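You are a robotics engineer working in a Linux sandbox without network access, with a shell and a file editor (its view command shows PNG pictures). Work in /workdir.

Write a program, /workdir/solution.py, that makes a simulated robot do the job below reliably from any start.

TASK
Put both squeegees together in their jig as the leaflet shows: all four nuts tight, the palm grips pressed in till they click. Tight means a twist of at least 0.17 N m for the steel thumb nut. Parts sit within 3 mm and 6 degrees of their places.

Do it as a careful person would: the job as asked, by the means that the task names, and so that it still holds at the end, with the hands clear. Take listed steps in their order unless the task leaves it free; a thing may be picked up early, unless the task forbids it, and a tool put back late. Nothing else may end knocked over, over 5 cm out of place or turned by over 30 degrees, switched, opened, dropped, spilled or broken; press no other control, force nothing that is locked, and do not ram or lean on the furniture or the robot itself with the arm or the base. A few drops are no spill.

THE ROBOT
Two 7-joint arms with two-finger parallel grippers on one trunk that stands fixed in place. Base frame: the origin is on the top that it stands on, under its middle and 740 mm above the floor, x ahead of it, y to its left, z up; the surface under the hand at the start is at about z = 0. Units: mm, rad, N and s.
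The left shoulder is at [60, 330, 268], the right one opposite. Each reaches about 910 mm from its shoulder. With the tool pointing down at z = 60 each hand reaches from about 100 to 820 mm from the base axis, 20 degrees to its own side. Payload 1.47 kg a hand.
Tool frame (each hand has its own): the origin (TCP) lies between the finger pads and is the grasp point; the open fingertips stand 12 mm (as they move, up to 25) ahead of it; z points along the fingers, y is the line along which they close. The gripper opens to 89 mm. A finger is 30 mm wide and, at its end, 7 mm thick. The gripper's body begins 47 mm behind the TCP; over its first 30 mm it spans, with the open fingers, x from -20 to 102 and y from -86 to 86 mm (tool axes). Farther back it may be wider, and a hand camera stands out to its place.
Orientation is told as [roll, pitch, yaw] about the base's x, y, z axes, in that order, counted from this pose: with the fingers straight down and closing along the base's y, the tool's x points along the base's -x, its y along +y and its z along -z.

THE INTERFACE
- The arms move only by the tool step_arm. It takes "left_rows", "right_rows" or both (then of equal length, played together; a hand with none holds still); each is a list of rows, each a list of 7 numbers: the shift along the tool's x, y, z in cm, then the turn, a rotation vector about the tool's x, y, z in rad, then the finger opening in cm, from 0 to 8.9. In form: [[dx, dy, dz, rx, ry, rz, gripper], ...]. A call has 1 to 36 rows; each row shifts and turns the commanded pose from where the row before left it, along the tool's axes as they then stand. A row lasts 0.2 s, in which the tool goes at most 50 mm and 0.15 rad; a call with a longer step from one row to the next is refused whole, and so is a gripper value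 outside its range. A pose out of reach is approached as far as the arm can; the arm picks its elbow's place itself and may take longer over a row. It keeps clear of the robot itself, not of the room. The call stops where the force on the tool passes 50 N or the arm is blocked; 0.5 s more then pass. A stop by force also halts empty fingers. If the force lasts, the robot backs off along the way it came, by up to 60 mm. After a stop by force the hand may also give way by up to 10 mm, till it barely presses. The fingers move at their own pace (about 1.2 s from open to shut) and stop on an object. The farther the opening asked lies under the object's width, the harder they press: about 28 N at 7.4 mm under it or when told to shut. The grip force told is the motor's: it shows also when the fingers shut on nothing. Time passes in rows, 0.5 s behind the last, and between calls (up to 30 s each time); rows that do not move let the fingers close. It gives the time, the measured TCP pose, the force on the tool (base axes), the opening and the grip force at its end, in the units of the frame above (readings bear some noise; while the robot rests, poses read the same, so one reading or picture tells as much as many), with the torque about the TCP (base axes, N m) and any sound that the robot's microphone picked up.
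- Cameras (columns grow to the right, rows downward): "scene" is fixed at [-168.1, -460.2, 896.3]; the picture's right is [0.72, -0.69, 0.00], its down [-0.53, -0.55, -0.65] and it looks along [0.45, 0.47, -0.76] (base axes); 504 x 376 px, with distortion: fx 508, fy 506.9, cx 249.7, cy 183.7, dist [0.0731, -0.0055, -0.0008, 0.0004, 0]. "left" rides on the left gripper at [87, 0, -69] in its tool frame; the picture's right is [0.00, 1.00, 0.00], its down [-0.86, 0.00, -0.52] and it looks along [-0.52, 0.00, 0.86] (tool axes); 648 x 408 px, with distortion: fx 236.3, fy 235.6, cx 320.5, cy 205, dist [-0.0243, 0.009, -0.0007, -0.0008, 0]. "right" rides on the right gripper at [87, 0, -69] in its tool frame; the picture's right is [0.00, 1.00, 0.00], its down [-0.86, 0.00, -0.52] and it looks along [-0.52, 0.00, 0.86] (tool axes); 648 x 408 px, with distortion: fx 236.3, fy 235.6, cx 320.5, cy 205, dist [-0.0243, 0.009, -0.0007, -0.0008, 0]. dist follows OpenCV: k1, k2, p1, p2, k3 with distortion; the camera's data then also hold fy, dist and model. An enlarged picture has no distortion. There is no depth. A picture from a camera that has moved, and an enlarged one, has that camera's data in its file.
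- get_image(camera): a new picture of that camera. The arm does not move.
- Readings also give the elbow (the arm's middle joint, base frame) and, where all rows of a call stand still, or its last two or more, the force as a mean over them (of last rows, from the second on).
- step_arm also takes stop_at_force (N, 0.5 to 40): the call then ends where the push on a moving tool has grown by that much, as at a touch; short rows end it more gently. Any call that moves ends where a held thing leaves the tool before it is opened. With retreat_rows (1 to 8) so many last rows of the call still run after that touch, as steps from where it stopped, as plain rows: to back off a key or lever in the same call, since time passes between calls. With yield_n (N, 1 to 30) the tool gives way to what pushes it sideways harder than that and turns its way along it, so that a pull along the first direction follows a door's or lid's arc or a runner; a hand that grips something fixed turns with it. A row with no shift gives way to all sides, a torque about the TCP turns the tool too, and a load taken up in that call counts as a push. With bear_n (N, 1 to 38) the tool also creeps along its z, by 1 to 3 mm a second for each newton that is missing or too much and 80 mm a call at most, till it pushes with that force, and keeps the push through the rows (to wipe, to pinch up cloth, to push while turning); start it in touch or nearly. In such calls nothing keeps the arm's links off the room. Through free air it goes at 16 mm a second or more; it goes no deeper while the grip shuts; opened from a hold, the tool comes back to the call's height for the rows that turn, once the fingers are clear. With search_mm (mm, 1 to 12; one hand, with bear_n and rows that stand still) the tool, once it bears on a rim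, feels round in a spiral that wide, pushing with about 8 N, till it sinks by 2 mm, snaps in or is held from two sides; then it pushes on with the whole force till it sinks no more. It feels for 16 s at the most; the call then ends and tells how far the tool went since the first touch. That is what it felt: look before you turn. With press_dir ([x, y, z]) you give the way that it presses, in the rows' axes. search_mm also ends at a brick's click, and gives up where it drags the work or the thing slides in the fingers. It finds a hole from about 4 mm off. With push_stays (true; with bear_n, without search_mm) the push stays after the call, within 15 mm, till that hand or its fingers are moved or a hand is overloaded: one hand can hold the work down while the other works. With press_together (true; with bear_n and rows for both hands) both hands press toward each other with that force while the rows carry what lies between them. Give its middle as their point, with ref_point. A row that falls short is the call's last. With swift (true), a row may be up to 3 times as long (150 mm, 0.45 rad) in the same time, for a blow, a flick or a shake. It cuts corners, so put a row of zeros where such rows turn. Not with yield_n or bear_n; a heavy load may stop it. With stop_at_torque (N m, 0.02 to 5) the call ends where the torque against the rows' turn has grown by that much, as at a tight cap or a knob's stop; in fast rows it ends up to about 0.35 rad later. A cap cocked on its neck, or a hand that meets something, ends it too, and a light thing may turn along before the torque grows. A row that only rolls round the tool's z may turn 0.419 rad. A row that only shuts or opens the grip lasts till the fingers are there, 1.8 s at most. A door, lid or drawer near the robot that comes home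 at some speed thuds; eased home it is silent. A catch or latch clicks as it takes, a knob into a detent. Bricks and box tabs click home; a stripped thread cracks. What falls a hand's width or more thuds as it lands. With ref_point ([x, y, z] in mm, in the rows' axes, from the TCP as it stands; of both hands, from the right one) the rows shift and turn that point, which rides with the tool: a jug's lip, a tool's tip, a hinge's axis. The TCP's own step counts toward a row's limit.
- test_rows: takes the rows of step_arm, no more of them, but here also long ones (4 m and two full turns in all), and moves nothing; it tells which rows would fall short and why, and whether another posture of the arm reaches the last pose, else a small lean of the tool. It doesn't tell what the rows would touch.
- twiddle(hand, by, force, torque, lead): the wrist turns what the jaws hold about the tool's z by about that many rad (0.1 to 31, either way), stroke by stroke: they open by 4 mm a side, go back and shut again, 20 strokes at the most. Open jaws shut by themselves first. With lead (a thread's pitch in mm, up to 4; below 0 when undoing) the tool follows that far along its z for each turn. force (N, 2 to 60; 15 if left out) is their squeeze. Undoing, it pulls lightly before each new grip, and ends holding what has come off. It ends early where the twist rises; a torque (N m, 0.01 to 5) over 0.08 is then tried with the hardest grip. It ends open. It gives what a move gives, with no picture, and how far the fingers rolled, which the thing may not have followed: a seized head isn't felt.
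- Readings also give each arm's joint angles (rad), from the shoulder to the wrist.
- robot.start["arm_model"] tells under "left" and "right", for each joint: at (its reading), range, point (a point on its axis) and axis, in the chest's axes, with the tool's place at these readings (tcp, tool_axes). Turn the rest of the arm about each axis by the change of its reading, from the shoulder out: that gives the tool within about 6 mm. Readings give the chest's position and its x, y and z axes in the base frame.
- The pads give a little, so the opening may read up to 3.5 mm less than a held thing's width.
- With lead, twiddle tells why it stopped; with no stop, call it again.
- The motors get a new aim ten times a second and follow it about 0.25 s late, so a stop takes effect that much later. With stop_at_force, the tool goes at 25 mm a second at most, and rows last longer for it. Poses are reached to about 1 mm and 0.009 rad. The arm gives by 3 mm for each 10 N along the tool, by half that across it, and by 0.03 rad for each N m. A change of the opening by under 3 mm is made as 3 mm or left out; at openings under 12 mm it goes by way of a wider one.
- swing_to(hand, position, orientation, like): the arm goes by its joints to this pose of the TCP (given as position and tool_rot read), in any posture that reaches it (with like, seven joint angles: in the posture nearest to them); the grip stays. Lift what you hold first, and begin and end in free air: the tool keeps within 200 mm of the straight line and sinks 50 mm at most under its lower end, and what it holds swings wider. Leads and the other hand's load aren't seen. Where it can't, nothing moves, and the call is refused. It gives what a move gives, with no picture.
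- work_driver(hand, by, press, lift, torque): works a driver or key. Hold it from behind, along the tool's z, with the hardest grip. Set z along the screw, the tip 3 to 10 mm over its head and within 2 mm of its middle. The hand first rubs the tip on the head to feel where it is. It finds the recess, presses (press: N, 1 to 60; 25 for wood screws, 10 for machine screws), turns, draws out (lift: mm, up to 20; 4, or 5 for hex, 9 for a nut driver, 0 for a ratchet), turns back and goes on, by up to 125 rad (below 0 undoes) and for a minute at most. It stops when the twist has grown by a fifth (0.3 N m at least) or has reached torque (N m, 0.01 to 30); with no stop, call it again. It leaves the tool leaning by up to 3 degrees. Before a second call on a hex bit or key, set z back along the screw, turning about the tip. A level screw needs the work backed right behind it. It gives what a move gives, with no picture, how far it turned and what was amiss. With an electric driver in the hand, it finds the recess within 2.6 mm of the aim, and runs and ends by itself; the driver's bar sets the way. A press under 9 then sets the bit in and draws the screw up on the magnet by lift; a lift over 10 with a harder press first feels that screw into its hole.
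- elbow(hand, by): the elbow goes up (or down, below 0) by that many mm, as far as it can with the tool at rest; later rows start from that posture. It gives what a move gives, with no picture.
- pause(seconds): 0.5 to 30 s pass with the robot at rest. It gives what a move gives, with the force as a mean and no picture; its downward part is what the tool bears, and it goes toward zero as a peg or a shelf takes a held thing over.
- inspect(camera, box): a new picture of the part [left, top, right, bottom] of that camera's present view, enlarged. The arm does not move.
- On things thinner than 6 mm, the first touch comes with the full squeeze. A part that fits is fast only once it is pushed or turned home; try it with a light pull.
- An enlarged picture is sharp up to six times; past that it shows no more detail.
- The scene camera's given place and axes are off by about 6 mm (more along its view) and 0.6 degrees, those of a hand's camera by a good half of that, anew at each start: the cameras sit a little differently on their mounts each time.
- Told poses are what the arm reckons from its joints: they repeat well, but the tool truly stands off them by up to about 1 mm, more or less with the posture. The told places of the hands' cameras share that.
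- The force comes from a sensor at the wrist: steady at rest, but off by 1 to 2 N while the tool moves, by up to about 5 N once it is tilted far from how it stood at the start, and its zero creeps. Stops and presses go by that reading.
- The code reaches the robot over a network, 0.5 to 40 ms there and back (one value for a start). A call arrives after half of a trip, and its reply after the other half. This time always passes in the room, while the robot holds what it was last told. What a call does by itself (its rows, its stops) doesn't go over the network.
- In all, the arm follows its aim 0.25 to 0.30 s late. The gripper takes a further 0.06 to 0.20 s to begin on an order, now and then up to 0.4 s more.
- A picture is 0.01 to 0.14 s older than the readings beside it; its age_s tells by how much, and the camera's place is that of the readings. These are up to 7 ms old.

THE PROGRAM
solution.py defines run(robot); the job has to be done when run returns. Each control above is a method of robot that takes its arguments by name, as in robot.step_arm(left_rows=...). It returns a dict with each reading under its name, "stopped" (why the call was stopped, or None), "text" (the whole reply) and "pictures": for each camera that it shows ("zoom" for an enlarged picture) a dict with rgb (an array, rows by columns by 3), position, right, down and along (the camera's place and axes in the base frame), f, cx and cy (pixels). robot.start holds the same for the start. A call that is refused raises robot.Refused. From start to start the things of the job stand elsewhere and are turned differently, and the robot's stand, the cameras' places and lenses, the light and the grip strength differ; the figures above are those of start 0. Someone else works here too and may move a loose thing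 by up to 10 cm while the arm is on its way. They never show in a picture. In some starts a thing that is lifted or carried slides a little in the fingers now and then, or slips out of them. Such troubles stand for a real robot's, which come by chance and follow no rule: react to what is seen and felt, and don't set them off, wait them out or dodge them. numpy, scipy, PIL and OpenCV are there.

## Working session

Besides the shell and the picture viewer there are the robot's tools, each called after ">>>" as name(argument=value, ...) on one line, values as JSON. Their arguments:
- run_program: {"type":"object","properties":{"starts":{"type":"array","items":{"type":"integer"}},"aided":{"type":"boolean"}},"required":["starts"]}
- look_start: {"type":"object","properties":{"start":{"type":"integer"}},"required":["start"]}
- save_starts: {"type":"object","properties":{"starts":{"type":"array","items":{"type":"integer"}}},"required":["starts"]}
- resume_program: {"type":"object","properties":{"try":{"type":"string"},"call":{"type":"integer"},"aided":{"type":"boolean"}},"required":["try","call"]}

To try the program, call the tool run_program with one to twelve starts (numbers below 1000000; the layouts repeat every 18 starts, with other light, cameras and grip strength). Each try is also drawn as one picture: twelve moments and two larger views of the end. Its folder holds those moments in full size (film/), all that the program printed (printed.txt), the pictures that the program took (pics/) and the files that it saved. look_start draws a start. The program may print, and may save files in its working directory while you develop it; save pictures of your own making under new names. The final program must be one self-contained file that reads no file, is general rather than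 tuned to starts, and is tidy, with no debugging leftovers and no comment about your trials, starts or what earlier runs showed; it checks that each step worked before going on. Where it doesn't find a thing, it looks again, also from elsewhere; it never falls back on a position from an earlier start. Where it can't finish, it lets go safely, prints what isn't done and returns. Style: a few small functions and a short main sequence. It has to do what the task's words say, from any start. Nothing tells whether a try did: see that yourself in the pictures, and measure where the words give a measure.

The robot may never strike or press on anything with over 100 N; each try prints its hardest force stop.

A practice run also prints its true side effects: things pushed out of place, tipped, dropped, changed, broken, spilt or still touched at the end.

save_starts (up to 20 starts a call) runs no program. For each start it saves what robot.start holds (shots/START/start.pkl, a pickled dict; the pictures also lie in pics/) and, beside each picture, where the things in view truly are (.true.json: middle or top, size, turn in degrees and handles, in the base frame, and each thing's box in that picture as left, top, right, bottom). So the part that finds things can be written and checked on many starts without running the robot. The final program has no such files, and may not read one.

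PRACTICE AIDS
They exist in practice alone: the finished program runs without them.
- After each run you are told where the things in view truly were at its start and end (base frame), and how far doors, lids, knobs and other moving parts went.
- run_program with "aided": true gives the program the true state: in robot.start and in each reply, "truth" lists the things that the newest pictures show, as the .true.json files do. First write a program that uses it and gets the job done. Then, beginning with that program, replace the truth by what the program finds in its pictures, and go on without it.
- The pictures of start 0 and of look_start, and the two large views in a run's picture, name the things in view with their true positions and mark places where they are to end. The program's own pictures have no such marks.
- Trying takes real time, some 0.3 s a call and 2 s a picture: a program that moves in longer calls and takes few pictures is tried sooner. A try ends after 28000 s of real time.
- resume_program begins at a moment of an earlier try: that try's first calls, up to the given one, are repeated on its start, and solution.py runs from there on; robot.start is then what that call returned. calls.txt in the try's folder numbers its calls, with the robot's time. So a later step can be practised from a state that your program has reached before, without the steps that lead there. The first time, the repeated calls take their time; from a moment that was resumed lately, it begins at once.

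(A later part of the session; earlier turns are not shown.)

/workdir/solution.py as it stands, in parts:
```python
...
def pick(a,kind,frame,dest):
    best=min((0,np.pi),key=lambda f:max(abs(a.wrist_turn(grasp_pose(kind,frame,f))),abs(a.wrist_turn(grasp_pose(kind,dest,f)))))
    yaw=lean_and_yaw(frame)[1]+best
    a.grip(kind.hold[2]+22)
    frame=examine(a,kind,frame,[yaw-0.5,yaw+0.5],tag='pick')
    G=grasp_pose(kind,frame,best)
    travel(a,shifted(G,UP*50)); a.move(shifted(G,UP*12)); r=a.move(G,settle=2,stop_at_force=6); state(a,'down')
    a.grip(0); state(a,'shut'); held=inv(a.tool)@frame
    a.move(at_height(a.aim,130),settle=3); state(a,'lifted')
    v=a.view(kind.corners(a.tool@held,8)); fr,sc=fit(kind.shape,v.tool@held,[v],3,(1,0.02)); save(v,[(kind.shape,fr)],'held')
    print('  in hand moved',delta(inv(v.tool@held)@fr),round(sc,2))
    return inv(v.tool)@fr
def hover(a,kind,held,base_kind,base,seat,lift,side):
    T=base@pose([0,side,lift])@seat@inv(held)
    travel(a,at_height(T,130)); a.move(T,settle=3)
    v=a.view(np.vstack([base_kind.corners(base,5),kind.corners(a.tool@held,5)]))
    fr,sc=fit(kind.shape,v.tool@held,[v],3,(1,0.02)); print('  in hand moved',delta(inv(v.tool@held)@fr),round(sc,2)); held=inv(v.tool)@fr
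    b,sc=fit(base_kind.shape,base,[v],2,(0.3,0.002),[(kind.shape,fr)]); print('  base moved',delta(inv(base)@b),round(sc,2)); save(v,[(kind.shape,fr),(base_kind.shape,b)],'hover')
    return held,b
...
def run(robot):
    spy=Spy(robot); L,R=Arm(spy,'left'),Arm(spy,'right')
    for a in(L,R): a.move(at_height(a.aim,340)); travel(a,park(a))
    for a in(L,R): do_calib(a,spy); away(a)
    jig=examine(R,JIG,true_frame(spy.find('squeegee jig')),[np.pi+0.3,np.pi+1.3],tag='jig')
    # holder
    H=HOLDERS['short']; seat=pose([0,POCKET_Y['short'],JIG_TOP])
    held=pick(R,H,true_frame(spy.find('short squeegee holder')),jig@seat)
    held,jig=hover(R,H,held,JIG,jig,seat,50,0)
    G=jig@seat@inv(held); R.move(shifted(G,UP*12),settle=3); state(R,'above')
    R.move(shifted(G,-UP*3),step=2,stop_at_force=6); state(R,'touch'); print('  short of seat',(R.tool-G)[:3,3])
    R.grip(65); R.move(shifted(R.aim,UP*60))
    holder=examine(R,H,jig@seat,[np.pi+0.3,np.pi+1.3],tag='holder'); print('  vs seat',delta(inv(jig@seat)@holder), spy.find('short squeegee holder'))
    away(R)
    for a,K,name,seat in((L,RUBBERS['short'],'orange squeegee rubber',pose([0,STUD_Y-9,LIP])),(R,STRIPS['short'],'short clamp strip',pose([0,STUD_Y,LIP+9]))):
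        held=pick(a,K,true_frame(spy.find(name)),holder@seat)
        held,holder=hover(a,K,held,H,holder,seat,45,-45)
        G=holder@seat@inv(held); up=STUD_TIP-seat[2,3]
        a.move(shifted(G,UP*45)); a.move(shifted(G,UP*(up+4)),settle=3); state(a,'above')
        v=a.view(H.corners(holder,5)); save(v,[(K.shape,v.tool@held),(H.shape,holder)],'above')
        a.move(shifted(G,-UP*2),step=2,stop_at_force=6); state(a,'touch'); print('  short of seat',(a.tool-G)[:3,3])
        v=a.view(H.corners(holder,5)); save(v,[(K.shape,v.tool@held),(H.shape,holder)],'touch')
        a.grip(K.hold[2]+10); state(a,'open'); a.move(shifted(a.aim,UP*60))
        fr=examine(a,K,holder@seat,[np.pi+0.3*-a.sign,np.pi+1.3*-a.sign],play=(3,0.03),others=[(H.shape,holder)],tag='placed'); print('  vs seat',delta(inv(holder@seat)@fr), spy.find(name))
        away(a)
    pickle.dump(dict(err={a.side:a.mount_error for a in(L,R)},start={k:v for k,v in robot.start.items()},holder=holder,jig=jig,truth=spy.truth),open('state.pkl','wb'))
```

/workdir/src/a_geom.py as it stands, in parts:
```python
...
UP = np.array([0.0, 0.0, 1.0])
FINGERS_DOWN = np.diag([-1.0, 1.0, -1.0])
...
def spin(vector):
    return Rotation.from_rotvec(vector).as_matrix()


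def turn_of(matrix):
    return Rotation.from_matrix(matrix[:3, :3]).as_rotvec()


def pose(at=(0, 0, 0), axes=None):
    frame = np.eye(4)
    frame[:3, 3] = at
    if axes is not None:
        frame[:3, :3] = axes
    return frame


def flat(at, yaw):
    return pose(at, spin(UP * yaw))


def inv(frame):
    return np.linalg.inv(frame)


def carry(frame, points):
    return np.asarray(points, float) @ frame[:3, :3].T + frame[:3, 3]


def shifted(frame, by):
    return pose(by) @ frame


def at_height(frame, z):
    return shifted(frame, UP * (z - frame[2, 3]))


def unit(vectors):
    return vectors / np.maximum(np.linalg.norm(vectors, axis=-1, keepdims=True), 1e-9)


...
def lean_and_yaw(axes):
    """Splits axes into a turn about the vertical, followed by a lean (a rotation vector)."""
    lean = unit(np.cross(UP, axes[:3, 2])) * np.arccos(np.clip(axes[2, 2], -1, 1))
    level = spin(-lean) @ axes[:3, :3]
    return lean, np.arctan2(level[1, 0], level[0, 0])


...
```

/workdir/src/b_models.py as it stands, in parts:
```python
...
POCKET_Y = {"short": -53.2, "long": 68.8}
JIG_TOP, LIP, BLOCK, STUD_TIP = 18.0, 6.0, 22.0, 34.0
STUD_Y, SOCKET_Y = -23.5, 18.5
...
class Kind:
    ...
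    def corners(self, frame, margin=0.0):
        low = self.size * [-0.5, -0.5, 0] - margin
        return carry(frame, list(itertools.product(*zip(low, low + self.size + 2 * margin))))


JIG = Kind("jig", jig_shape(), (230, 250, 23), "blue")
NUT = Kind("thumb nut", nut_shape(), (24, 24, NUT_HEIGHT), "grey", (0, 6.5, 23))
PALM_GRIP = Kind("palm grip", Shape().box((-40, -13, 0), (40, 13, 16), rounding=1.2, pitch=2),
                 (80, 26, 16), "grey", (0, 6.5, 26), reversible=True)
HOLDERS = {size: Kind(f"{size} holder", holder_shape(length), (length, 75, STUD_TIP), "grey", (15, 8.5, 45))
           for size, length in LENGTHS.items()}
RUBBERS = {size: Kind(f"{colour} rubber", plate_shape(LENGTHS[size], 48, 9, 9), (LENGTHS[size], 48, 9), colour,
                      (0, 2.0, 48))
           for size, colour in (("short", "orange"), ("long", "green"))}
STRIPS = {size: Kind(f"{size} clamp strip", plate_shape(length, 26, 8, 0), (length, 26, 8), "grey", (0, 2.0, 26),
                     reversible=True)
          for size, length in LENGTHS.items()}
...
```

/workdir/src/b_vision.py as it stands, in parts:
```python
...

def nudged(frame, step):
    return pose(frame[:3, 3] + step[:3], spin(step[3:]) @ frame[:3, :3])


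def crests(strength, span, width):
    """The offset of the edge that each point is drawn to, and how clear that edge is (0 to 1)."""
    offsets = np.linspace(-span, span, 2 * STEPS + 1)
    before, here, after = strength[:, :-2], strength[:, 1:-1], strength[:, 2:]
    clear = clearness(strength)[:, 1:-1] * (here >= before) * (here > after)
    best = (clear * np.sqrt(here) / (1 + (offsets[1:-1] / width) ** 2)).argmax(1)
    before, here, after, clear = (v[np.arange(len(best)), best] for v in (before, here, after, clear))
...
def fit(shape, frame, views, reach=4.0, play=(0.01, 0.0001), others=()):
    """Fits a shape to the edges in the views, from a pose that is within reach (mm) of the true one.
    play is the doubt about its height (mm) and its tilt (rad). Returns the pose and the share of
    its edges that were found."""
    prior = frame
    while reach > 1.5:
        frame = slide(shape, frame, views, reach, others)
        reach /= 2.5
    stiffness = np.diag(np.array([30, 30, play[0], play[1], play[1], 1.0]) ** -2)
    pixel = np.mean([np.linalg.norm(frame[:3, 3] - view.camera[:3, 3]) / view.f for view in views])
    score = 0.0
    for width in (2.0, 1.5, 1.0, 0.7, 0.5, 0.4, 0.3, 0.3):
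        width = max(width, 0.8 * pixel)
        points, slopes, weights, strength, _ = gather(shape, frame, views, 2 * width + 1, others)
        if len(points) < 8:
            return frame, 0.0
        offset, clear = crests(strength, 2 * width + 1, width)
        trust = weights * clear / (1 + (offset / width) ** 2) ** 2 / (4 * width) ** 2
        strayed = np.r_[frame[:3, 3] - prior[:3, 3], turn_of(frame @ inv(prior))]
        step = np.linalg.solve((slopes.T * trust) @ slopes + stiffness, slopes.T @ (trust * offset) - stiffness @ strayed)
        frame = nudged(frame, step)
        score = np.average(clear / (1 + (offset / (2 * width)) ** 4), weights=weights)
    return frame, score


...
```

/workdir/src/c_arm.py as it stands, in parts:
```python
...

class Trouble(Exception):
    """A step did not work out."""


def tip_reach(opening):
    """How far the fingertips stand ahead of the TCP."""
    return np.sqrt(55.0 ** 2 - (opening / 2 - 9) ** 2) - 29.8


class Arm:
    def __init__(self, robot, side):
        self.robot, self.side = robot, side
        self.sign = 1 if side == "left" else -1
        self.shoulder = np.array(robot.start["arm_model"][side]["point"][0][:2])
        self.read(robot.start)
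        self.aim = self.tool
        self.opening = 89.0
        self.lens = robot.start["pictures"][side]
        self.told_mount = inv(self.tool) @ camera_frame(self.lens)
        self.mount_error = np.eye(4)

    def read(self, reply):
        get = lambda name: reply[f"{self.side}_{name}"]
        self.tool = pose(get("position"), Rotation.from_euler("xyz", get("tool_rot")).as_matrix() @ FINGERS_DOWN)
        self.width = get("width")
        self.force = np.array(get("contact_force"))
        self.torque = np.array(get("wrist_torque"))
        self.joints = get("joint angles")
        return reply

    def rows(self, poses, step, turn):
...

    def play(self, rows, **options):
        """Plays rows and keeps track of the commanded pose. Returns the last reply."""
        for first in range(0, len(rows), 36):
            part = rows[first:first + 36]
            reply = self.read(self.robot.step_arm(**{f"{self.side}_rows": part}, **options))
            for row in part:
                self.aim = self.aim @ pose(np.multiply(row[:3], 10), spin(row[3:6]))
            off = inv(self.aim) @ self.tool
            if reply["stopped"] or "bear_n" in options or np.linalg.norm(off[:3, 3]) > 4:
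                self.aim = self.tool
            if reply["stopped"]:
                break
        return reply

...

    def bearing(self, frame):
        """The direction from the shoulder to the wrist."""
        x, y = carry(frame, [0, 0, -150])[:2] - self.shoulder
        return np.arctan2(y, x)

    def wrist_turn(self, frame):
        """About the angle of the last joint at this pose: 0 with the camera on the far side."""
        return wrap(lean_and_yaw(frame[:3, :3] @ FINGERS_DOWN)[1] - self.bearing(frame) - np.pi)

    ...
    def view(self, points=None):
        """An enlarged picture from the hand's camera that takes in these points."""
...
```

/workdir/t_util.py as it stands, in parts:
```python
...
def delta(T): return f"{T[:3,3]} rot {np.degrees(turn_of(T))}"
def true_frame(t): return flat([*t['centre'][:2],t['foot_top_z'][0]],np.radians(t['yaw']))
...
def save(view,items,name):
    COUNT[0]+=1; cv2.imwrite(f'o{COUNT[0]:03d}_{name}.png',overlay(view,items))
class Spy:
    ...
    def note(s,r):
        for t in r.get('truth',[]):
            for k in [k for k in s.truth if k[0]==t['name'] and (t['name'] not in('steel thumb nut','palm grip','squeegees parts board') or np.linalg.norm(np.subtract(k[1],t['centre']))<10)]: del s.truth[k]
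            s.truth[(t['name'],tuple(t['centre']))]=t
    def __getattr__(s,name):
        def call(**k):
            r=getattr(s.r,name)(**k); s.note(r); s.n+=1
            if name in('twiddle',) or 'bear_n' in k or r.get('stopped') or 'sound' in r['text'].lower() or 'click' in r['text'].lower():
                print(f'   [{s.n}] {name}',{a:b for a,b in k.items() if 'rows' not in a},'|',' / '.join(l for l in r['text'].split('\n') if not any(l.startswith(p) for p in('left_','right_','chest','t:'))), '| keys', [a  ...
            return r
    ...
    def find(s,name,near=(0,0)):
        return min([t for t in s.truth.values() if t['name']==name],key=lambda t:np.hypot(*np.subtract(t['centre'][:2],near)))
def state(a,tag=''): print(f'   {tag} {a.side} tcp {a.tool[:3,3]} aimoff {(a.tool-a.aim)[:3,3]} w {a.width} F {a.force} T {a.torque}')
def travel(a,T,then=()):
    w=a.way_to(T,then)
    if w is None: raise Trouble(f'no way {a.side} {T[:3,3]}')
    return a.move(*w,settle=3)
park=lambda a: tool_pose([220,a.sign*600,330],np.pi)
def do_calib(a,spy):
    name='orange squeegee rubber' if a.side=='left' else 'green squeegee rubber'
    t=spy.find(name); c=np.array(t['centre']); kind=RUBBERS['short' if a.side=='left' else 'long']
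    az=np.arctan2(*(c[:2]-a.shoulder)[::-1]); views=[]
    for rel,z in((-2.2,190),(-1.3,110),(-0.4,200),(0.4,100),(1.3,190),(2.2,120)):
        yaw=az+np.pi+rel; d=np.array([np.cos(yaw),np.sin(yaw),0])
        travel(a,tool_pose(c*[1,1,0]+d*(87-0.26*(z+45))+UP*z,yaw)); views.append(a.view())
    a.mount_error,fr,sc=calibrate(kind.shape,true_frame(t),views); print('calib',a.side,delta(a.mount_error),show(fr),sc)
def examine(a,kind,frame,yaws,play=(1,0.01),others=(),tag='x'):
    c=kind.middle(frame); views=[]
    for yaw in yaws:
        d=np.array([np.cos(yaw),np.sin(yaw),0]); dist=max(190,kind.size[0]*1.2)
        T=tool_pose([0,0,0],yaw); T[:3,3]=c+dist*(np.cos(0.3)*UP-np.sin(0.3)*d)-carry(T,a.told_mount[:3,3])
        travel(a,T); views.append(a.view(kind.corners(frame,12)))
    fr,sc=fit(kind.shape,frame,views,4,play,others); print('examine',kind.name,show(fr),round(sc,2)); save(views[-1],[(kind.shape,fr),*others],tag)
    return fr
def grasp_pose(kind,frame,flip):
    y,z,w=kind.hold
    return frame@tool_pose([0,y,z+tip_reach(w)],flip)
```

View /workdir/v/m1.png

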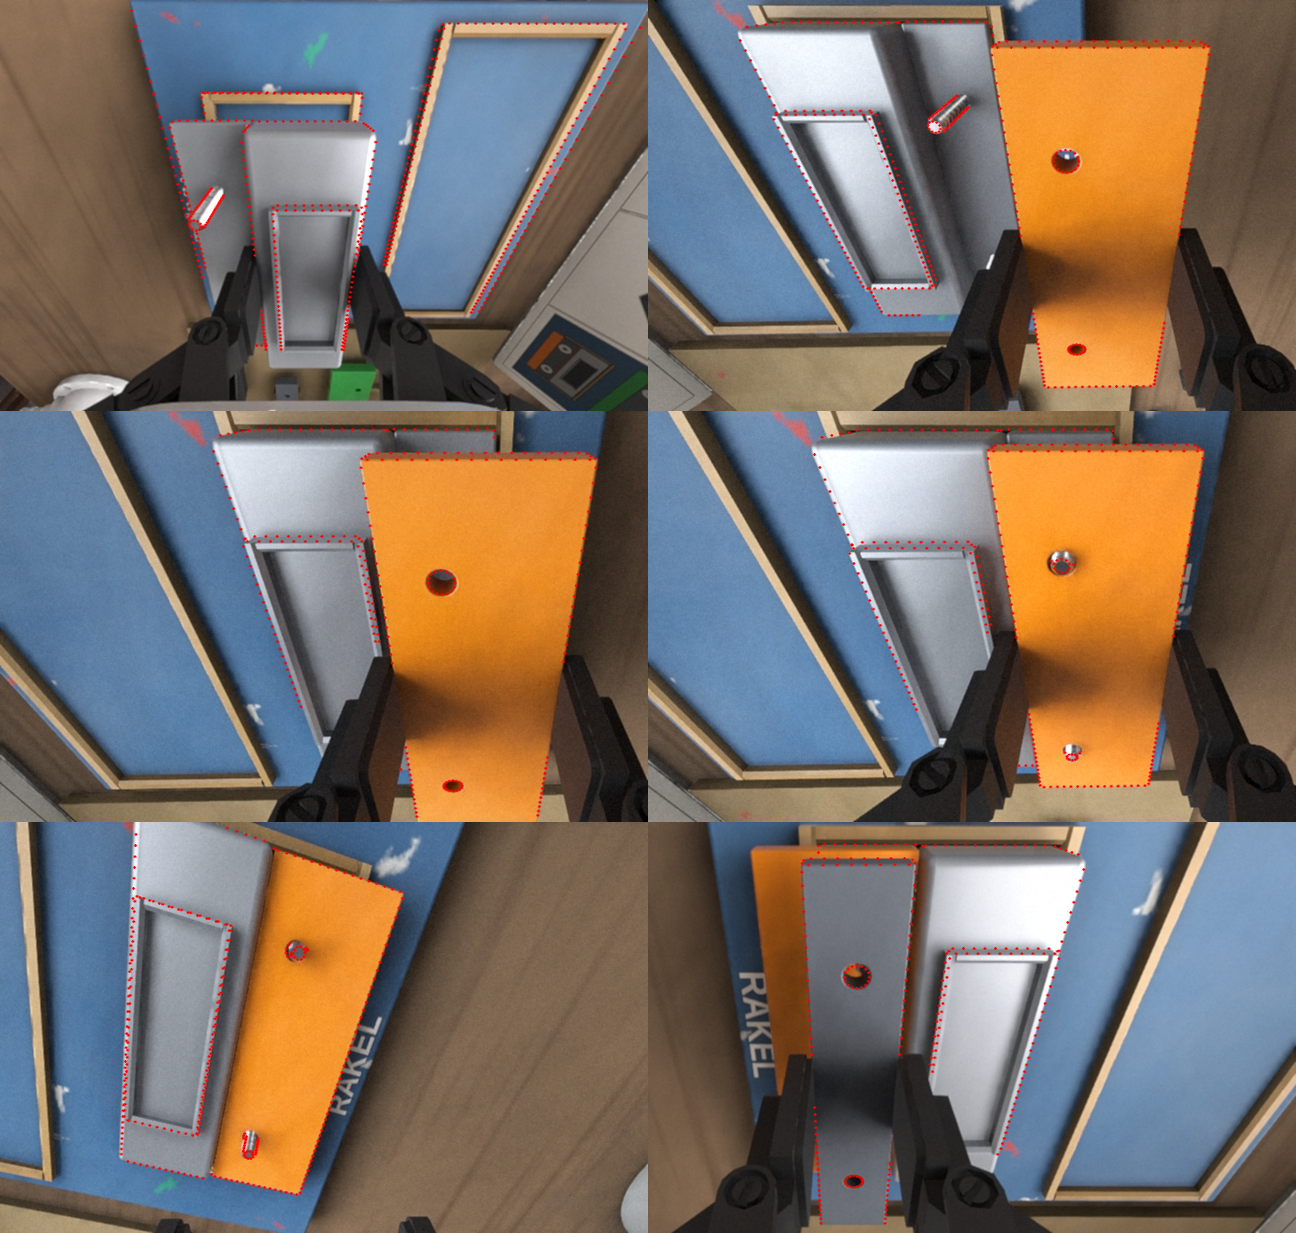

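```bash
cd /workdir
python - <<'E'
s=open('src/c_arm.py').read()
a=s.index('    def play(self'); b=s.index('    def bearing(self')
s=s[:a]+'''    def send(self, rows, **options):
        return self.read(self.robot.step_arm(**{f"{self.side}_rows": rows}, **options))

    def still(self, count=1):
        return [[0.0] * 6 + [self.opening / 10]] * count

    def lose_aim(self):
        self.aim, self.doubt = self.tool, 100 * SCATTER

    def move(self, *poses, step=45.0, settle=False):
        """Goes through the poses in free air. Once settled, the reading refines the known aim."""
        rows = self.rows(poses, step, 0.14) + self.still(3 * settle)
        for first in range(0, len(rows), 36):
            if self.send(rows[first:first + 36])["stopped"]:
                self.lose_aim()
                raise Trouble(f"the {self.side} arm was stopped on its way")
        lever = np.eye(6)
        lever[:3, 3:] = np.cross(poses[-1][:3, 3] - self.aim[:3, 3], np.eye(3))
        self.aim, self.doubt = poses[-1], lever @ self.doubt @ lever.T
        miss = np.r_[self.tool[:3, 3] - self.aim[:3, 3], turn_of(self.tool @ inv(self.aim))]
        if settle and miss @ np.linalg.solve(self.doubt + SCATTER, miss) > 60:
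            self.lose_aim()
        elif settle:
            gain = self.doubt @ np.linalg.inv(self.doubt + SCATTER)
            self.aim, self.doubt = nudged(self.aim, gain @ miss), self.doubt - gain @ self.doubt

    def lower(self, by, force=5.0, step=2.0):
        """Goes straight down by so many mm, or till it touches. Tells whether it touched."""
        goal = shifted(self.aim, -UP * by)
        touched = bool(self.send(self.rows([goal], max(step, by / 32), 1) + self.still(2), stop_at_force=force)["stopped"])
        self.aim = at_height(goal, self.tool[2, 3]) if touched else goal
        self.doubt[2, 2] += 4.0 * touched
        return touched

    def press(self, force, seconds=1.0, **options):
        """Bears down along the fingers. Returns the robot's report."""
        reply = self.send(self.still(int(seconds * 5)), bear_n=force, **options)
        self.aim = pose(self.tool[:3, 3], self.aim[:3, :3])
        self.doubt[:3, :3] += 9 * np.eye(3)
        return reply["text"]

    def grip(self, opening):
        self.opening = float(np.clip(opening, 0, 89))
        self.send(self.still())

'''+s[b:]
s=s.replace("        self.aim = self.tool\n        self.opening = 89.0","        self.lose_aim()\n        self.opening = 89.0")
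s=s.replace('''class Trouble(Exception):''','''SCATTER = np.diag([0.45] * 3 + [0.003] * 3) ** 2    # of the reached pose about the commanded one


class Trouble(Exception):''')
open('src/c_arm.py','w').write(s)
E
sed -i 's/return a.move(\*w,settle=3)/return a.move(*w,settle=True)/' t_util.py
python - <<'E'
s=open('/workdir/t_util.py').read()
a=s.index("                print(f'   [{s.n}]"); b=s.index("            return r\n        return call")
s=s[:a]+"""                print(f'   [{s.n}] {name}',{a:b for a,b in k.items() if 'rows' not in a},'|',' / '.join(l[:200] for l in r['text'].split('\\n') if not any(l.startswith(p) for p in('left_','right_','chest','t:','left joints','right joints'))))
"""+s[b:]
open('/workdir/t_util.py','w').write(s)
E
cat > t_mech.py <<'E'

def pick(a,kind,frame,dest):
    best=min((0,np.pi),key=lambda f:max(abs(a.wrist_turn(grasp_pose(kind,frame,f))),abs(a.wrist_turn(grasp_pose(kind,dest,f)))))
    yaw=lean_and_yaw(frame)[1]+best
    a.grip(kind.hold[2]+22)
    frame=examine(a,kind,frame,[yaw-0.5,yaw+0.5],tag='pick')
    if kind is NUT: frame=flat(frame[:3,3],yaw-best)
    G=grasp_pose(kind,frame,best)
    travel(a,shifted(G,UP*50)); a.move(shifted(G,UP*12)); a.lower(12,6,4); state(a,'down')
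    a.grip(0); state(a,'shut'); held=inv(a.tool)@frame
    a.move(at_height(a.aim,130),settle=True); state(a,'lifted')
    v=a.view(kind.corners(a.tool@held,8)); fr,sc=fit(kind.shape,v.tool@held,[v],3,(1,0.02)); save(v,[(kind.shape,fr)],'held')
    if kind is NUT: fr=pose(fr[:3,3],(v.tool@held)[:3,:3])
    print('  in hand moved',delta(inv(v.tool@held)@fr),round(sc,2))
    return inv(v.tool)@fr
def hover(a,kind,held,base_kind,base,seat,lift,side,others=()):
    T=base@pose([0,side,lift])@seat@inv(held)
    travel(a,at_height(T,130)); a.move(T,settle=True); state(a,'hover')
    v=a.view(np.vstack([base_kind.corners(base,5),kind.corners(a.tool@held,5)]))
    if kind is not NUT:
        fr,sc=fit(kind.shape,v.tool@held,[v],3,(1,0.02)); print('  in hand moved',delta(inv(v.tool@held)@fr),round(sc,2)); held=inv(v.tool)@fr
    fr=v.tool@held
    b,sc=fit(base_kind.shape,base,[v],2,(0.3,0.002),[(kind.shape,fr),*others]); print('  base moved',delta(inv(base)@b),round(sc,2)); save(v,[(kind.shape,fr),(base_kind.shape,b),*others],'hover')
    return held,b
def away(a): a.move(at_height(a.aim,200)); travel(a,park(a))
def push(a,holder,at,force):
    a.grip(0); T=pose(carry(holder,at)+UP*tip_reach(0),a.aim[:3,:3]); T=flat(T[:3,3],lean_and_yaw(T@pose(axes=FINGERS_DOWN))[1])@pose(axes=FINGERS_DOWN)
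    a.move(shifted(T,UP*25),settle=True); a.lower(30,4); state(a,'push touch'); print('   height over expected',a.tool[2,3]-T[2,3])
    a.press(force,2); state(a,'pressed'); print('   height over expected',a.tool[2,3]-T[2,3]); a.move(shifted(a.aim,UP*40),settle=True)
def run(robot):
    spy=Spy(robot); L,R=Arm(spy,'left'),Arm(spy,'right')
    for a in(L,R): a.move(at_height(a.aim,340)); travel(a,park(a))
    for a in(L,R): do_calib(a,spy); away(a)
    jig=examine(R,JIG,true_frame(spy.find('squeegee jig')),[np.pi+0.3,np.pi+1.3],tag='jig')
    H=HOLDERS['short']; seat=pose([0,POCKET_Y['short'],JIG_TOP])
    held=pick(R,H,true_frame(spy.find('short squeegee holder')),jig@seat)
    held,jig=hover(R,H,held,JIG,jig,seat,50,0)
    G=jig@seat@inv(held); R.move(shifted(G,UP*12),settle=True); state(R,'above')
    R.lower(15); state(R,'touch'); print('  short of seat',(R.tool-G)[:3,3])
    R.grip(65); R.move(shifted(R.aim,UP*60))
    holder=examine(R,H,jig@seat,[np.pi+0.3,np.pi+1.3],tag='holder'); print('  vs seat',delta(inv(jig@seat)@holder), spy.find('short squeegee holder'))
    away(R); others=[]
    for a,K,name,seat in((L,RUBBERS['short'],'orange squeegee rubber',pose([0,STUD_Y-9,LIP])),(R,STRIPS['short'],'short clamp strip',pose([0,STUD_Y,LIP+9]))):
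        held=pick(a,K,true_frame(spy.find(name)),holder@seat)
        held,holder=hover(a,K,held,H,holder,seat,45,-45,others)
        G=holder@seat@inv(held); up=STUD_TIP-seat[2,3]
        a.move(shifted(G,UP*45)); a.move(shifted(G,UP*(up+4)),settle=True); state(a,'above')
        a.lower(up+6); state(a,'touch'); print('  short of seat',(a.tool-G)[:3,3])
        a.move(shifted(a.aim,UP*1)); a.grip(K.hold[2]+6); state(a,'open'); a.move(shifted(a.aim,UP*40))
        push(a,holder,[0,STUD_Y,seat[2,3]+K.size[2]],10)
        fr=examine(a,K,holder@seat,[np.pi+0.3*-a.sign,np.pi+1.3*-a.sign],play=(3,0.03),others=[(H.shape,holder)],tag='placed'); print('  vs seat',delta(inv(holder@seat)@fr), spy.find(name))
        others.append((K.shape,fr)); away(a)
    a=R
    for x,near in((42,(250,-360)),(-42,(163,-373))):
        print('CALL',spy.n)
        seat=pose([x,STUD_Y,LIP+17]); t=spy.find('steel thumb nut',near); f=flat(true_frame(t)[:3,3],-np.pi/2)
        held=pick(a,NUT,f,holder@seat)
        held,holder=hover(a,NUT,held,H,holder,seat,25,-30,others)
        G=holder@seat@inv(held); up=STUD_TIP-seat[2,3]
        a.move(shifted(G,UP*25)); a.move(shifted(G,UP*(up+4)),settle=True); state(a,'above')
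        a.lower(up+6,4); state(a,'touch'); print('  short of seat',(a.tool-G)[:3,3]); print('CALL',spy.n)
        for k in range(5):
            r=a.read(spy.twiddle(hand=a.side,by=31,lead=1.0,torque=0.25)); state(a,'twiddled'); print('  short of seat',(a.tool-G)[:3,3],r['t'])
            if 'twist' in r['text'] or r['stopped']: break
        a.lose_aim(); a.opening=a.width; a.move(shifted(a.aim,UP*60),settle=True)
        fr=examine(a,NUT,holder@seat,[np.pi+0.3,np.pi+1.3],play=(3,0.03),others=[(H.shape,holder)],tag='nut'); print('  vs seat',delta(inv(holder@seat)@fr), spy.find('steel thumb nut',fr[:2,3]))
    K=PALM_GRIP; seat=pose([0,SOCKET_Y,BLOCK]); print('CALL',spy.n)
    held=pick(a,K,true_frame(spy.find('palm grip',(250,-245))),holder@seat)
    held,holder=hover(a,K,held,H,holder,seat,30,40,others)
    G=holder@seat@inv(held)
    a.move(shifted(G,UP*30)); a.move(shifted(G,UP*10),settle=True); state(a,'above')
    a.lower(20); state(a,'touch'); print('  short of seat',(a.tool-G)[:3,3])
    a.grip(K.hold[2]+8); state(a,'open'); a.move(shifted(a.aim,UP*40))
    fr=examine(a,K,holder@seat,[np.pi+0.3,np.pi+1.3],play=(3,0.03),tag='grip'); print('  vs seat',delta(inv(holder@seat)@fr), spy.find('palm grip',fr[:2,3]))
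    travel(a,shifted(G,UP*50))
    push(a,holder,[0,SOCKET_Y,BLOCK+16],38)
    fr=examine(a,K,holder@seat,[np.pi+0.3,np.pi+1.3],play=(3,0.03),tag='grip'); print('  vs seat',delta(inv(holder@seat)@fr), spy.find('palm grip',fr[:2,3]))
    away(a)
E
cat > mk.sh <<'E'
#!/bin/sh
cd /workdir && cat src/a_geom.py src/b_vision.py src/b_models.py src/b_search.py src/c_arm.py "$@" > solution.py && python -c "import solution"
E
chmod +x mk.sh; ./mk.sh t_util.py t_mech.py
```

```text
(no output)
```

>>> run_program(starts=[14], aided=true)

```text
start 14: the program crashed; ended at 135 s after 111 calls; force stops 1, the hardest at 57 N; side effects: sq short rubber is still touched; picture: runs/009_start14/film.png
truly, at the start (base frame, mm): squeegee jig middle [370.0, -20.0, 12.0], turned -90.0 degrees; long squeegee holder middle [502.0, 332.0, 25.0], turned 95.0 degrees; green squeegee rubber middle [389.0, -315.0, 20.0], turned -90.0 degrees; long clamp strip middle [314.0, 275.0, 19.0], turned -90.0 degrees; short squeegee holder middle [488.0, -315.0, 25.0], turned -90.0 degrees; orange squeegee rubber middle [389.0, 275.0, 20.0], turned -90.0 degrees; short clamp strip middle [314.0, -315.0, 19.0], turned -90.0 degrees; steel thumb nut middle [174.0, 315.0, 9.0], turned 129.0 degrees; steel thumb nut middle [186.0, 253.0, 9.0], turned -80.0 degrees; palm grip middle [130.0, 188.0, 8.0], turned -31.0 degrees; steel thumb nut middle [250.0, -360.0, 17.0], turned -90.0 degrees; steel thumb nut middle [163.0, -373.0, 9.0], turned 169.0 degrees; palm grip middle [250.0, -245.0, 16.0], turned -90.0 degrees; squeegees parts board middle [380.0, -315.0, 8.0], turned -90.0 degrees; squeegees parts board middle [380.0, 275.0, 8.0], turned -90.0 degrees; leaflet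 middle [655.0, -20.0, 133.0], turned -90.0 degrees
truly, at the end (base frame, mm): squeegee jig middle [370.0, -20.0, 12.0], turned -90.0 degrees; long squeegee holder middle [502.0, 332.0, 25.0], turned 95.0 degrees; green squeegee rubber middle [389.0, -315.0, 20.0], turned -90.0 degrees; long clamp strip middle [314.0, 275.0, 19.0], turned -90.0 degrees; short squeegee holder middle [318.0, -20.0, 35.0], turned -90.0 degrees; orange squeegee rubber middle [281.0, -21.0, 44.0], turned -90.0 degrees; short clamp strip middle [314.0, -315.0, 19.0], turned -90.0 degrees; palm grip middle [130.0, 188.0, 8.0], turned -31.0 degrees; steel thumb nut middle [250.0, -360.0, 17.0], turned -90.0 degrees; steel thumb nut middle [163.0, -373.0, 9.0], turned 169.0 degrees; palm grip middle [250.0, -245.0, 16.0], turned -90.0 degrees; squeegees parts board middle [380.0, 275.0, 8.0], turned -90.0 degrees; squeegees parts board middle [380.0, -315.0, 8.0], turned -90.0 degrees; leaflet middle [655.0, -20.0, 133.0], turned -90.0 degrees
.94 lean [0.05 0.32] 0.7
  vs seat [-0.34 -0.74 -0.44] rot [-0.02 -0.01 -0.24] {'name': 'short squeegee holder', 'centre': [317.0, -20.0, 35.0], 'size': [140.0, 75.0, 34.0], 'yaw': -90.0, 'tilt': 0, 'foot_top_z': [18.0, 52.0]}
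examine orange rubber [388.21 275.9   15.12] yaw -89.68 lean [-0.09  0.05] 0.79
   down left tcp [389.5 276.2  40.5] aimoff [1.27 0.26 0.26] w 70.0 F [ 0.   0.1 -0.3] T [-0.02  0.01  0.  ]
   shut left tcp [389.4 276.2  40.6] aimoff [1.17 0.26 0.36] w 48.0 F [-0.6 -0.2  0. ] T [ 0.05 -0.05  0.01]
   lifted left tcp [389.8 276.4 130.2] aimoff [1.41 0.41 0.18] w 48.0 F [-0.4 -0.4 -1.2] T [ 0.06 -0.05  0.  ]
  in hand moved [ 0.88  0.13 -0.4 ] rot [0.04 0.04 0.14] 0.81
   hover left tcp [241.8 -18.6  95.1] aimoff [0.97 0.29 0.07] w 48.0 F [ 0.   0.  -1.3] T [0.   0.   0.01]
  in hand moved [-0.06 -0.04 -0.21] rot [0.22 0.09 0.04] 0.84
  base moved [-1.68  0.27  0.  ] rot [ 0.   -0.    0.25] 0.73
   above left tcp [286.9 -17.4  81.9] aimoff [ 0.96 -0.12 -0.06] w 48.0 F [-0.5 -0.2 -0.9] T [ 0.03 -0.07  0.01]
   [106] step_arm {'stop_at_force': 5.0} | stopped in row 4 (left hand): the force on the tool changed by as much as was asked; the commanded pose now lies on the row's line, as far along as the tool got
   touch left tcp [287.1 -17.4  77.7] aimoff [ 1.16 -0.12  0.  ] w 48.0 F [-0.4  0.1  0.3] T [ 0.03 -0.02  0.02]
  short of seat [ 1.33 -0.15 27.75]
   open left tcp [286.9 -17.3  78.4] aimoff [ 0.96 -0.02 -0.3 ] w 54.0 F [-0.2 -0.2  0. ] T [ 0.03 -0.03  0.  ]
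   [111] step_arm {} | stops so far: 1, the hardest at 57 N / stopped in row 3 (left hand): the force on the tool passed its limit at 57 N (the readings are from after the stop); the commanded pose is now the measured one
Traceback (most recent call last):
  File "solution.py", line 716, in run
    push(a,holder,[0,STUD_Y,seat[2,3]+K.size[2]],10)
    ~~~~^^^^^^^^^^^^^^^^^^^^^^^^^^^^^^^^^^^^^^^^^^^^
  File "solution.py", line 694, in push
    a.move(shifted(T,UP*25),settle=True); a.lower(30,4); state(a,'push touch'); print('   height over expected',a.tool[2,3]-T[2,3])
    ~~~~~~^^^^^^^^^^^^^^^^^^^^^^^^^^^^^^
  File "solution.py", line 520, in move
    raise Trouble(f"the {self.side} arm was stopped on its way")
<run_path>.Trouble: the left arm was stopped on its way
```

```bash
cd /workdir && cut -c1-200 runs/009_start14/printed.txt | head -30; sed -n 72,112p runs/009_start14/calls.txt | cut -c1-160
```

```text
calib left [-0.43 -0.62  9.41] rot [-0.18  0.25  0.08] [388.23 276.08  15.  ] yaw -89.66 lean [-0.  0.] 0.6026229151394872
calib right [-3.41  2.61 -3.7 ] rot [ 0.03 -0.06 -0.02] [ 388.26 -314.68   15.  ] yaw -89.76 lean [-0.  0.] 0.57109824096416
examine jig [369.81 -20.3   -0.17] yaw -89.79 lean [0.07 0.28] 0.63
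examine short holder [ 486.7  -314.58    7.97] yaw -89.71 lean [-0.03  0.11] 0.78
   down right tcp [ 502.7 -314.2   40.8] aimoff [0.94 0.28 0.84] w 66.8 F [-0.1  0.   0.6] T [-0.01 -0.02 -0.01]
   shut right tcp [ 502.6 -314.2   40.9] aimoff [0.84 0.28 0.94] w 45.2 F [-0.9 -0.2  0.6] T [ 0.11 -0.08  0.04]
   lifted right tcp [ 501.6 -314.3  130.7] aimoff [-0.16  0.15  0.62] w 45.2 F [ 0.1  0.3 -1.5] T [-0.04  0.    0.  ]
  in hand moved [-0.05  1.54  0.22] rot [-0.15 -0.05  0.36] 0.73
   hover right tcp [331.  -20.2 101.1] aimoff [-0.29  0.23  0.26] w 45.2 F [ 0.   0.  -1.2] T [-0.01 -0.01  0.  ]
  in hand moved [ 0.06 -0.08  0.17] rot [ 0.04 -0.09 -0.09] 0.71
  base moved [-0.39  0.66  0.03] rot [-0.01 -0.01  0.09] 0.68
   above right tcp [332.  -20.3  62.4] aimoff [ 0.12 -0.27 -0.2 ] w 45.2 F [ 0.   0.1 -1.5] T [-0.02 -0.01  0.  ]
   [74] step_arm {'stop_at_force': 5.0} | stopped in row 9 (right hand): the force on the tool changed by as much as was asked; the commanded pose now lies on the row's line, as far along as the tool 
   touch right tcp [332.2 -20.1  50.8] aimoff [ 0.32 -0.07  0.  ] w 45.2 F [ 0.2  0.2 -1.3] T [-0.03  0.01  0.  ]
  short of seat [ 0.36 -0.09  0.15]
examine short holder [316.63 -19.86  17.68] yaw -89.94 lean [0.05 0.32] 0.7
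  vs seat [-0.34 -0.74 -0.44] rot [-0.02 -0.01 -0.24] {'name': 'short squeegee holder', 'centre': [317.0, -20.0, 35.0], 'size': [140.0, 75.0, 34.0], 'yaw': -90.0, 'tilt': 0, 'foot_top_z': [18.0, 52.0]
examine orange rubber [388.21 275.9   15.12] yaw -89.68 lean [-0.09  0.05] 0.79
   down left tcp [389.5 276.2  40.5] aimoff [1.27 0.26 0.26] w 70.0 F [ 0.   0.1 -0.3] T [-0.02  0.01  0.  ]
   shut left tcp [389.4 276.2  40.6] aimoff [1.17 0.26 0.36] w 48.0 F [-0.6 -0.2  0. ] T [ 0.05 -0.05  0.01]
   lifted left tcp [389.8 276.4 130.2] aimoff [1.41 0.41 0.18] w 48.0 F [-0.4 -0.4 -1.2] T [ 0.06 -0.05  0.  ]
  in hand moved [ 0.88  0.13 -0.4 ] rot [0.04 0.04 0.14] 0.81
   hover left tcp [241.8 -18.6  95.1] aimoff [0.97 0.29 0.07] w 48.0 F [ 0.   0.  -1.3] T [0.   0.   0.01]
  in hand moved [-0.06 -0.04 -0.21] rot [0.22 0.09 0.04] 0.84
  base moved [-1.68  0.27  0.  ] rot [ 0.   -0.    0.25] 0.73
   above left tcp [286.9 -17.4  81.9] aimoff [ 0.96 -0.12 -0.06] w 48.0 F [-0.5 -0.2 -0.9] T [ 0.03 -0.07  0.01]
   [106] step_arm {'stop_at_force': 5.0} | stopped in row 4 (left hand): the force on the tool changed by as much as was asked; the commanded pose now lies on the row's line, as far along as the tool 
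   touch left tcp [287.1 -17.4  77.7] aimoff [ 1.16 -0.12  0.  ] w 48.0 F [-0.4  0.1  0.3] T [ 0.03 -0.02  0.02]
  short of seat [ 1.33 -0.15 27.75]
   open left tcp [286.9 -17.3  78.4] aimoff [ 0.96 -0.02 -0.3 ] w 54.0 F [-0.2 -0.2  0. ] T [ 0.03 -0.03  0.  ]
72 88.7 s inspect
73 90.2 s step_arm
74 92.6 s step_arm
75 93.7 s step_arm
76 94.7 s step_arm
77 94.7 s test_rows
78 97.8 s step_arm
79 97.8 s inspect
80 97.8 s test_rows
81 100.6 s step_arm
82 100.6 s inspect
83 101.8 s step_arm
84 101.8 s test_rows
85 106.1 s step_arm
86 107.3 s step_arm
87 107.3 s test_rows
88 111.6 s step_arm
89 111.6 s inspect
90 111.7 s test_rows
91 114.4 s step_arm
92 114.4 s inspect
93 114.5 s test_rows
94 116.5 s step_arm
95 117.2 s step_arm
96 118.8 s step_arm
97 120.6 s step_arm
98 122.2 s step_arm
99 122.2 s inspect
100 122.3 s test_rows
101 125.2 s step_arm
102 126.5 s step_arm
103 126.6 s inspect
104 127.4 s step_arm
105 128.8 s step_arm
106 130.1 s step_arm
107 130.9 s step_arm
108 131.8 s step_arm
109 132.5 s step_arm
110 134.1 s step_arm
111 135.1 s step_arm
```

```bash
cd /workdir && python - <<'E'
s=open('src/c_arm.py').read()
a=s.index('    def lose_aim(self)'); b=s.index('    def grip(self')
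s=s[:a]+'''    def move(self, *poses, step=45.0, settle=False):
        """Goes through the poses in free air. Once settled, the reading corrects the known aim."""
        rows = self.rows(poses, step, 0.14) + self.still(3 * settle)
        for first in range(0, len(rows), 36):
            if self.send(rows[first:first + 36])["stopped"]:
                self.aim = self.tool
                raise Trouble(f"the {self.side} arm was stopped on its way")
        self.aim = poses[-1]
        if settle:
            miss = pose_change(self.aim, self.tool)
            far_off = np.linalg.norm(miss[:3]) > 2 or np.linalg.norm(miss[3:]) > 0.015
            self.aim = nudged(self.aim, miss * (1 if far_off else np.repeat([0.7, 0.5], 3)))

    def home_in(self, goal):
        """Goes to goal as exactly as the joints allow."""
        for _ in range(4):
            self.move(goal, settle=True)
            miss = pose_change(goal, self.tool)
            if np.linalg.norm(miss[:2]) < 0.4 and abs(miss[5]) < 0.006:
                return

    def lower(self, by, force=5.0, step=2.0):
        """Goes straight down by so many mm, or till it touches. Tells whether it touched."""
        goal = shifted(self.aim, -UP * by)
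        touched = bool(self.send(self.rows([goal], max(step, by / 32), 1) + self.still(2), stop_at_force=force)["stopped"])
        self.aim = at_height(goal, self.tool[2, 3]) if touched else goal
        return touched

    def press(self, force, seconds=1.0, **options):
        """Bears down along the fingers. Returns the robot's report."""
        reply = self.send(self.still(int(seconds * 5)), bear_n=force, **options)
        self.aim = pose(self.tool[:3, 3], self.aim[:3, :3])
        return reply["text"]

'''+s[b:]
s=s.replace("        self.lose_aim()\n","        self.aim = self.tool\n")
s=s.replace('''SCATTER = np.diag([0.45] * 3 + [0.003] * 3) ** 2    # of the reached pose about the commanded one


''','')
open('src/c_arm.py','w').write(s)
s=open('src/b_vision.py').read()
s=s.replace('''def nudged(frame, step):
    return pose(frame[:3, 3] + step[:3], spin(step[3:]) @ frame[:3, :3])


''','')
s=s.replace("        strayed = np.r_[frame[:3, 3] - prior[:3, 3], turn_of(frame @ inv(prior))]\n","        strayed = pose_change(prior, frame)\n")
open('src/b_vision.py','w').write(s)
s=open('src/a_geom.py').read()
s=s.replace('''def unit(vectors):''','''def nudged(frame, step):
    """The frame shifted by step[:3] and turned about its own origin by step[3:]."""
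    return pose(frame[:3, 3] + step[:3], spin(step[3:]) @ frame[:3, :3])


def pose_change(start, end):
    return np.r_[end[:3, 3] - start[:3, 3], turn_of(end @ inv(start))]


def unit(vectors):''')
open('src/a_geom.py','w').write(s)
s=open('t_mech.py').read()
s=s.replace("""        a.move(shifted(G,UP*45)); a.move(shifted(G,UP*(up+4)),settle=True); state(a,'above')
        a.lower(up+6); state(a,'touch'); print('  short of seat',(a.tool-G)[:3,3])
""","""        if a is R: G=shifted(G,[1.8,1.0,0])
        a.move(shifted(G,UP*45)); a.home_in(shifted(G,UP*(up+3))); print('   off',(a.tool-G)[:3,3])
        a.lower(up+6); state(a,'touch'); print('  short of seat',(a.tool-G)[:3,3])
        if a.tool[2,3]-G[2,3]>up-3:
            a.press(10,1,search_mm=4); state(a,'searched'); print('  short of seat',(a.tool-G)[:3,3])
            if a.tool[2,3]-G[2,3]>up-3: raise Trouble('not in')
""")
s=s.replace("a.move(shifted(G,UP*(up+4)),settle=True)","a.home_in(shifted(G,UP*(up+3)))").replace("a.move(shifted(G,UP*10),settle=True)","a.home_in(shifted(G,UP*10))").replace("a.lose_aim()","a.aim=a.tool")
open('t_mech.py','w').write(s)
E
./mk.sh t_util.py t_mech.py
```

```text
(no output)
```

>>> run_program(starts=[14], aided=true)

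```text
start 14: the program crashed; ended at 390 s after 199 calls; force stops 0; side effects: none; picture: runs/010_start14/film.png
truly, at the start (base frame, mm): squeegee jig middle [370.0, -20.0, 12.0], turned -90.0 degrees; long squeegee holder middle [502.0, 332.0, 25.0], turned 95.0 degrees; green squeegee rubber middle [389.0, -315.0, 20.0], turned -90.0 degrees; long clamp strip middle [314.0, 275.0, 19.0], turned -90.0 degrees; short squeegee holder middle [488.0, -315.0, 25.0], turned -90.0 degrees; orange squeegee rubber middle [389.0, 275.0, 20.0], turned -90.0 degrees; short clamp strip middle [314.0, -315.0, 19.0], turned -90.0 degrees; steel thumb nut middle [174.0, 315.0, 9.0], turned 129.0 degrees; steel thumb nut middle [186.0, 253.0, 9.0], turned -80.0 degrees; palm grip middle [130.0, 188.0, 8.0], turned -31.0 degrees; steel thumb nut middle [250.0, -360.0, 17.0], turned -90.0 degrees; steel thumb nut middle [163.0, -373.0, 9.0], turned 169.0 degrees; palm grip middle [250.0, -245.0, 16.0], turned -90.0 degrees; squeegees parts board middle [380.0, -315.0, 8.0], turned -90.0 degrees; squeegees parts board middle [380.0, 275.0, 8.0], turned -90.0 degrees; leaflet middle [655.0, -20.0, 133.0], turned -90.0 degrees
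truly, at the end (base frame, mm): squeegee jig middle [370.0, -20.0, 12.0], turned -90.0 degrees; long squeegee holder middle [502.0, 332.0, 25.0], turned 95.0 degrees; green squeegee rubber middle [389.0, -315.0, 20.0], turned -90.0 degrees; long clamp strip middle [314.0, 275.0, 19.0], turned -90.0 degrees; short squeegee holder middle [317.0, -20.0, 35.0], turned -90.0 degrees; orange squeegee rubber middle [285.0, -19.0, 29.0], turned -89.0 degrees; short clamp strip middle [293.0, -19.0, 38.0], turned -90.0 degrees; steel thumb nut middle [174.0, 315.0, 9.0], turned 129.0 degrees; steel thumb nut middle [186.0, 253.0, 9.0], turned -80.0 degrees; palm grip middle [130.0, 188.0, 8.0], turned -31.0 degrees; steel thumb nut middle [294.0, -62.0, 51.0], turned -96.0 degrees; steel thumb nut middle [163.0, -373.0, 9.0], turned 169.0 degrees; palm grip middle [250.0, -245.0, 16.0], turned -90.0 degrees; squeegees parts board middle [380.0, -315.0, 8.0], turned -90.0 degrees; leaflet middle [655.0, -20.0, 133.0], turned -90.0 degrees; squeegees parts board middle [380.0, 275.0, 8.0], turned -90.0 degrees
0.08] w 23.5 F [0.  0.  0.5] T [-0.02  0.   -0.01]
  base moved [-0.37 -0.41 -0.03] rot [-0.    0.    0.17] 0.71
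   above right tcp [293.1 -61.5  86.3] aimoff [ 0.01  0.1  -0.13] w 23.5 F [0.  0.  0.5] T [0.   0.01 0.  ]
   [187] step_arm {'stop_at_force': 4} | stopped in row 5 (right hand): the force on the tool changed by as much as was asked; the commanded pose now lies on the row's line, as far along as the tool got
   touch right tcp [293.5 -61.5  80.4] aimoff [0.41 0.1  0.  ] w 23.5 F [-0.5  0.1  1.4] T [-0.03 -0.07  0.  ]
  short of seat [0.43 0.32 7.68]
CALL 187
   [188] twiddle {'hand': 'right', 'by': 31, 'lead': 1.0, 'torque': 0.25} | fingers rolled: 19.024 / strokes: 7
   twiddled right tcp [293.6 -63.   77.3] aimoff [ 0.51 -1.4  -3.1 ] w 35.5 F [-0.3  0.3  0.6] T [-0.06 -0.03 -0.01]
  short of seat [ 0.53 -1.18  4.58] 297.0
   [189] twiddle {'hand': 'right', 'by': 31, 'lead': 1.0, 'torque': 0.25} | fingers rolled: 15.882 / strokes: 6
   twiddled right tcp [293.8 -62.2  74. ] aimoff [ 0.71 -0.6  -6.4 ] w 35.5 F [0.  0.2 0.5] T [-0.04  0.01  0.  ]
  short of seat [ 0.73 -0.38  1.28] 356.7
   [190] twiddle {'hand': 'right', 'by': 31, 'lead': 1.0, 'torque': 0.25} | fingers rolled: 2.321 / strokes: 3 / stopped: the twist at the wrist rose to the torque asked for
   twiddled right tcp [294.5 -62.7  73.4] aimoff [ 1.41 -1.1  -7.  ] w 36.0 F [-0.1  0.4  1. ] T [-0.07  0.01  0.  ]
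  short of seat [ 1.43 -0.88  0.68] 381.3
examine thumb nut [293.32 -61.79  42.07] yaw -93.39 lean [0.1  0.32] 0.85
  vs seat [ 0.7  -0.55  1.38] rot [ 0.03  0.05 -3.78] {'name': 'steel thumb nut', 'centre': [294.0, -62.0, 51.0], 'size': [24.0, 24.0, 18.0], 'yaw': -96.0, 'tilt': 0, 'foot_top_z': [42.0, 60.0]}
CALL 197
Traceback (most recent call last):
  File "solution.py", line 728, in run
    held=pick(a,NUT,f,holder@seat)
  File "solution.py", line 673, in pick
    frame=examine(a,kind,frame,[yaw-0.5,yaw+0.5],tag='pick')
  File "solution.py", line 662, in examine
    travel(a,T); views.append(a.view(kind.corners(frame,12)))
    ~~~~~~^^^^^
  File "solution.py", line 646, in travel
    if w is None: raise Trouble(f'no way {a.side} {T[:3,3]}')
                  ^^^^^^^^^^^^^^^^^^^^^^^^^^^^^^^^^^^^^^^^^^^
<run_path>.Trouble: no way right [ 147.68 -399.79  121.91]
```

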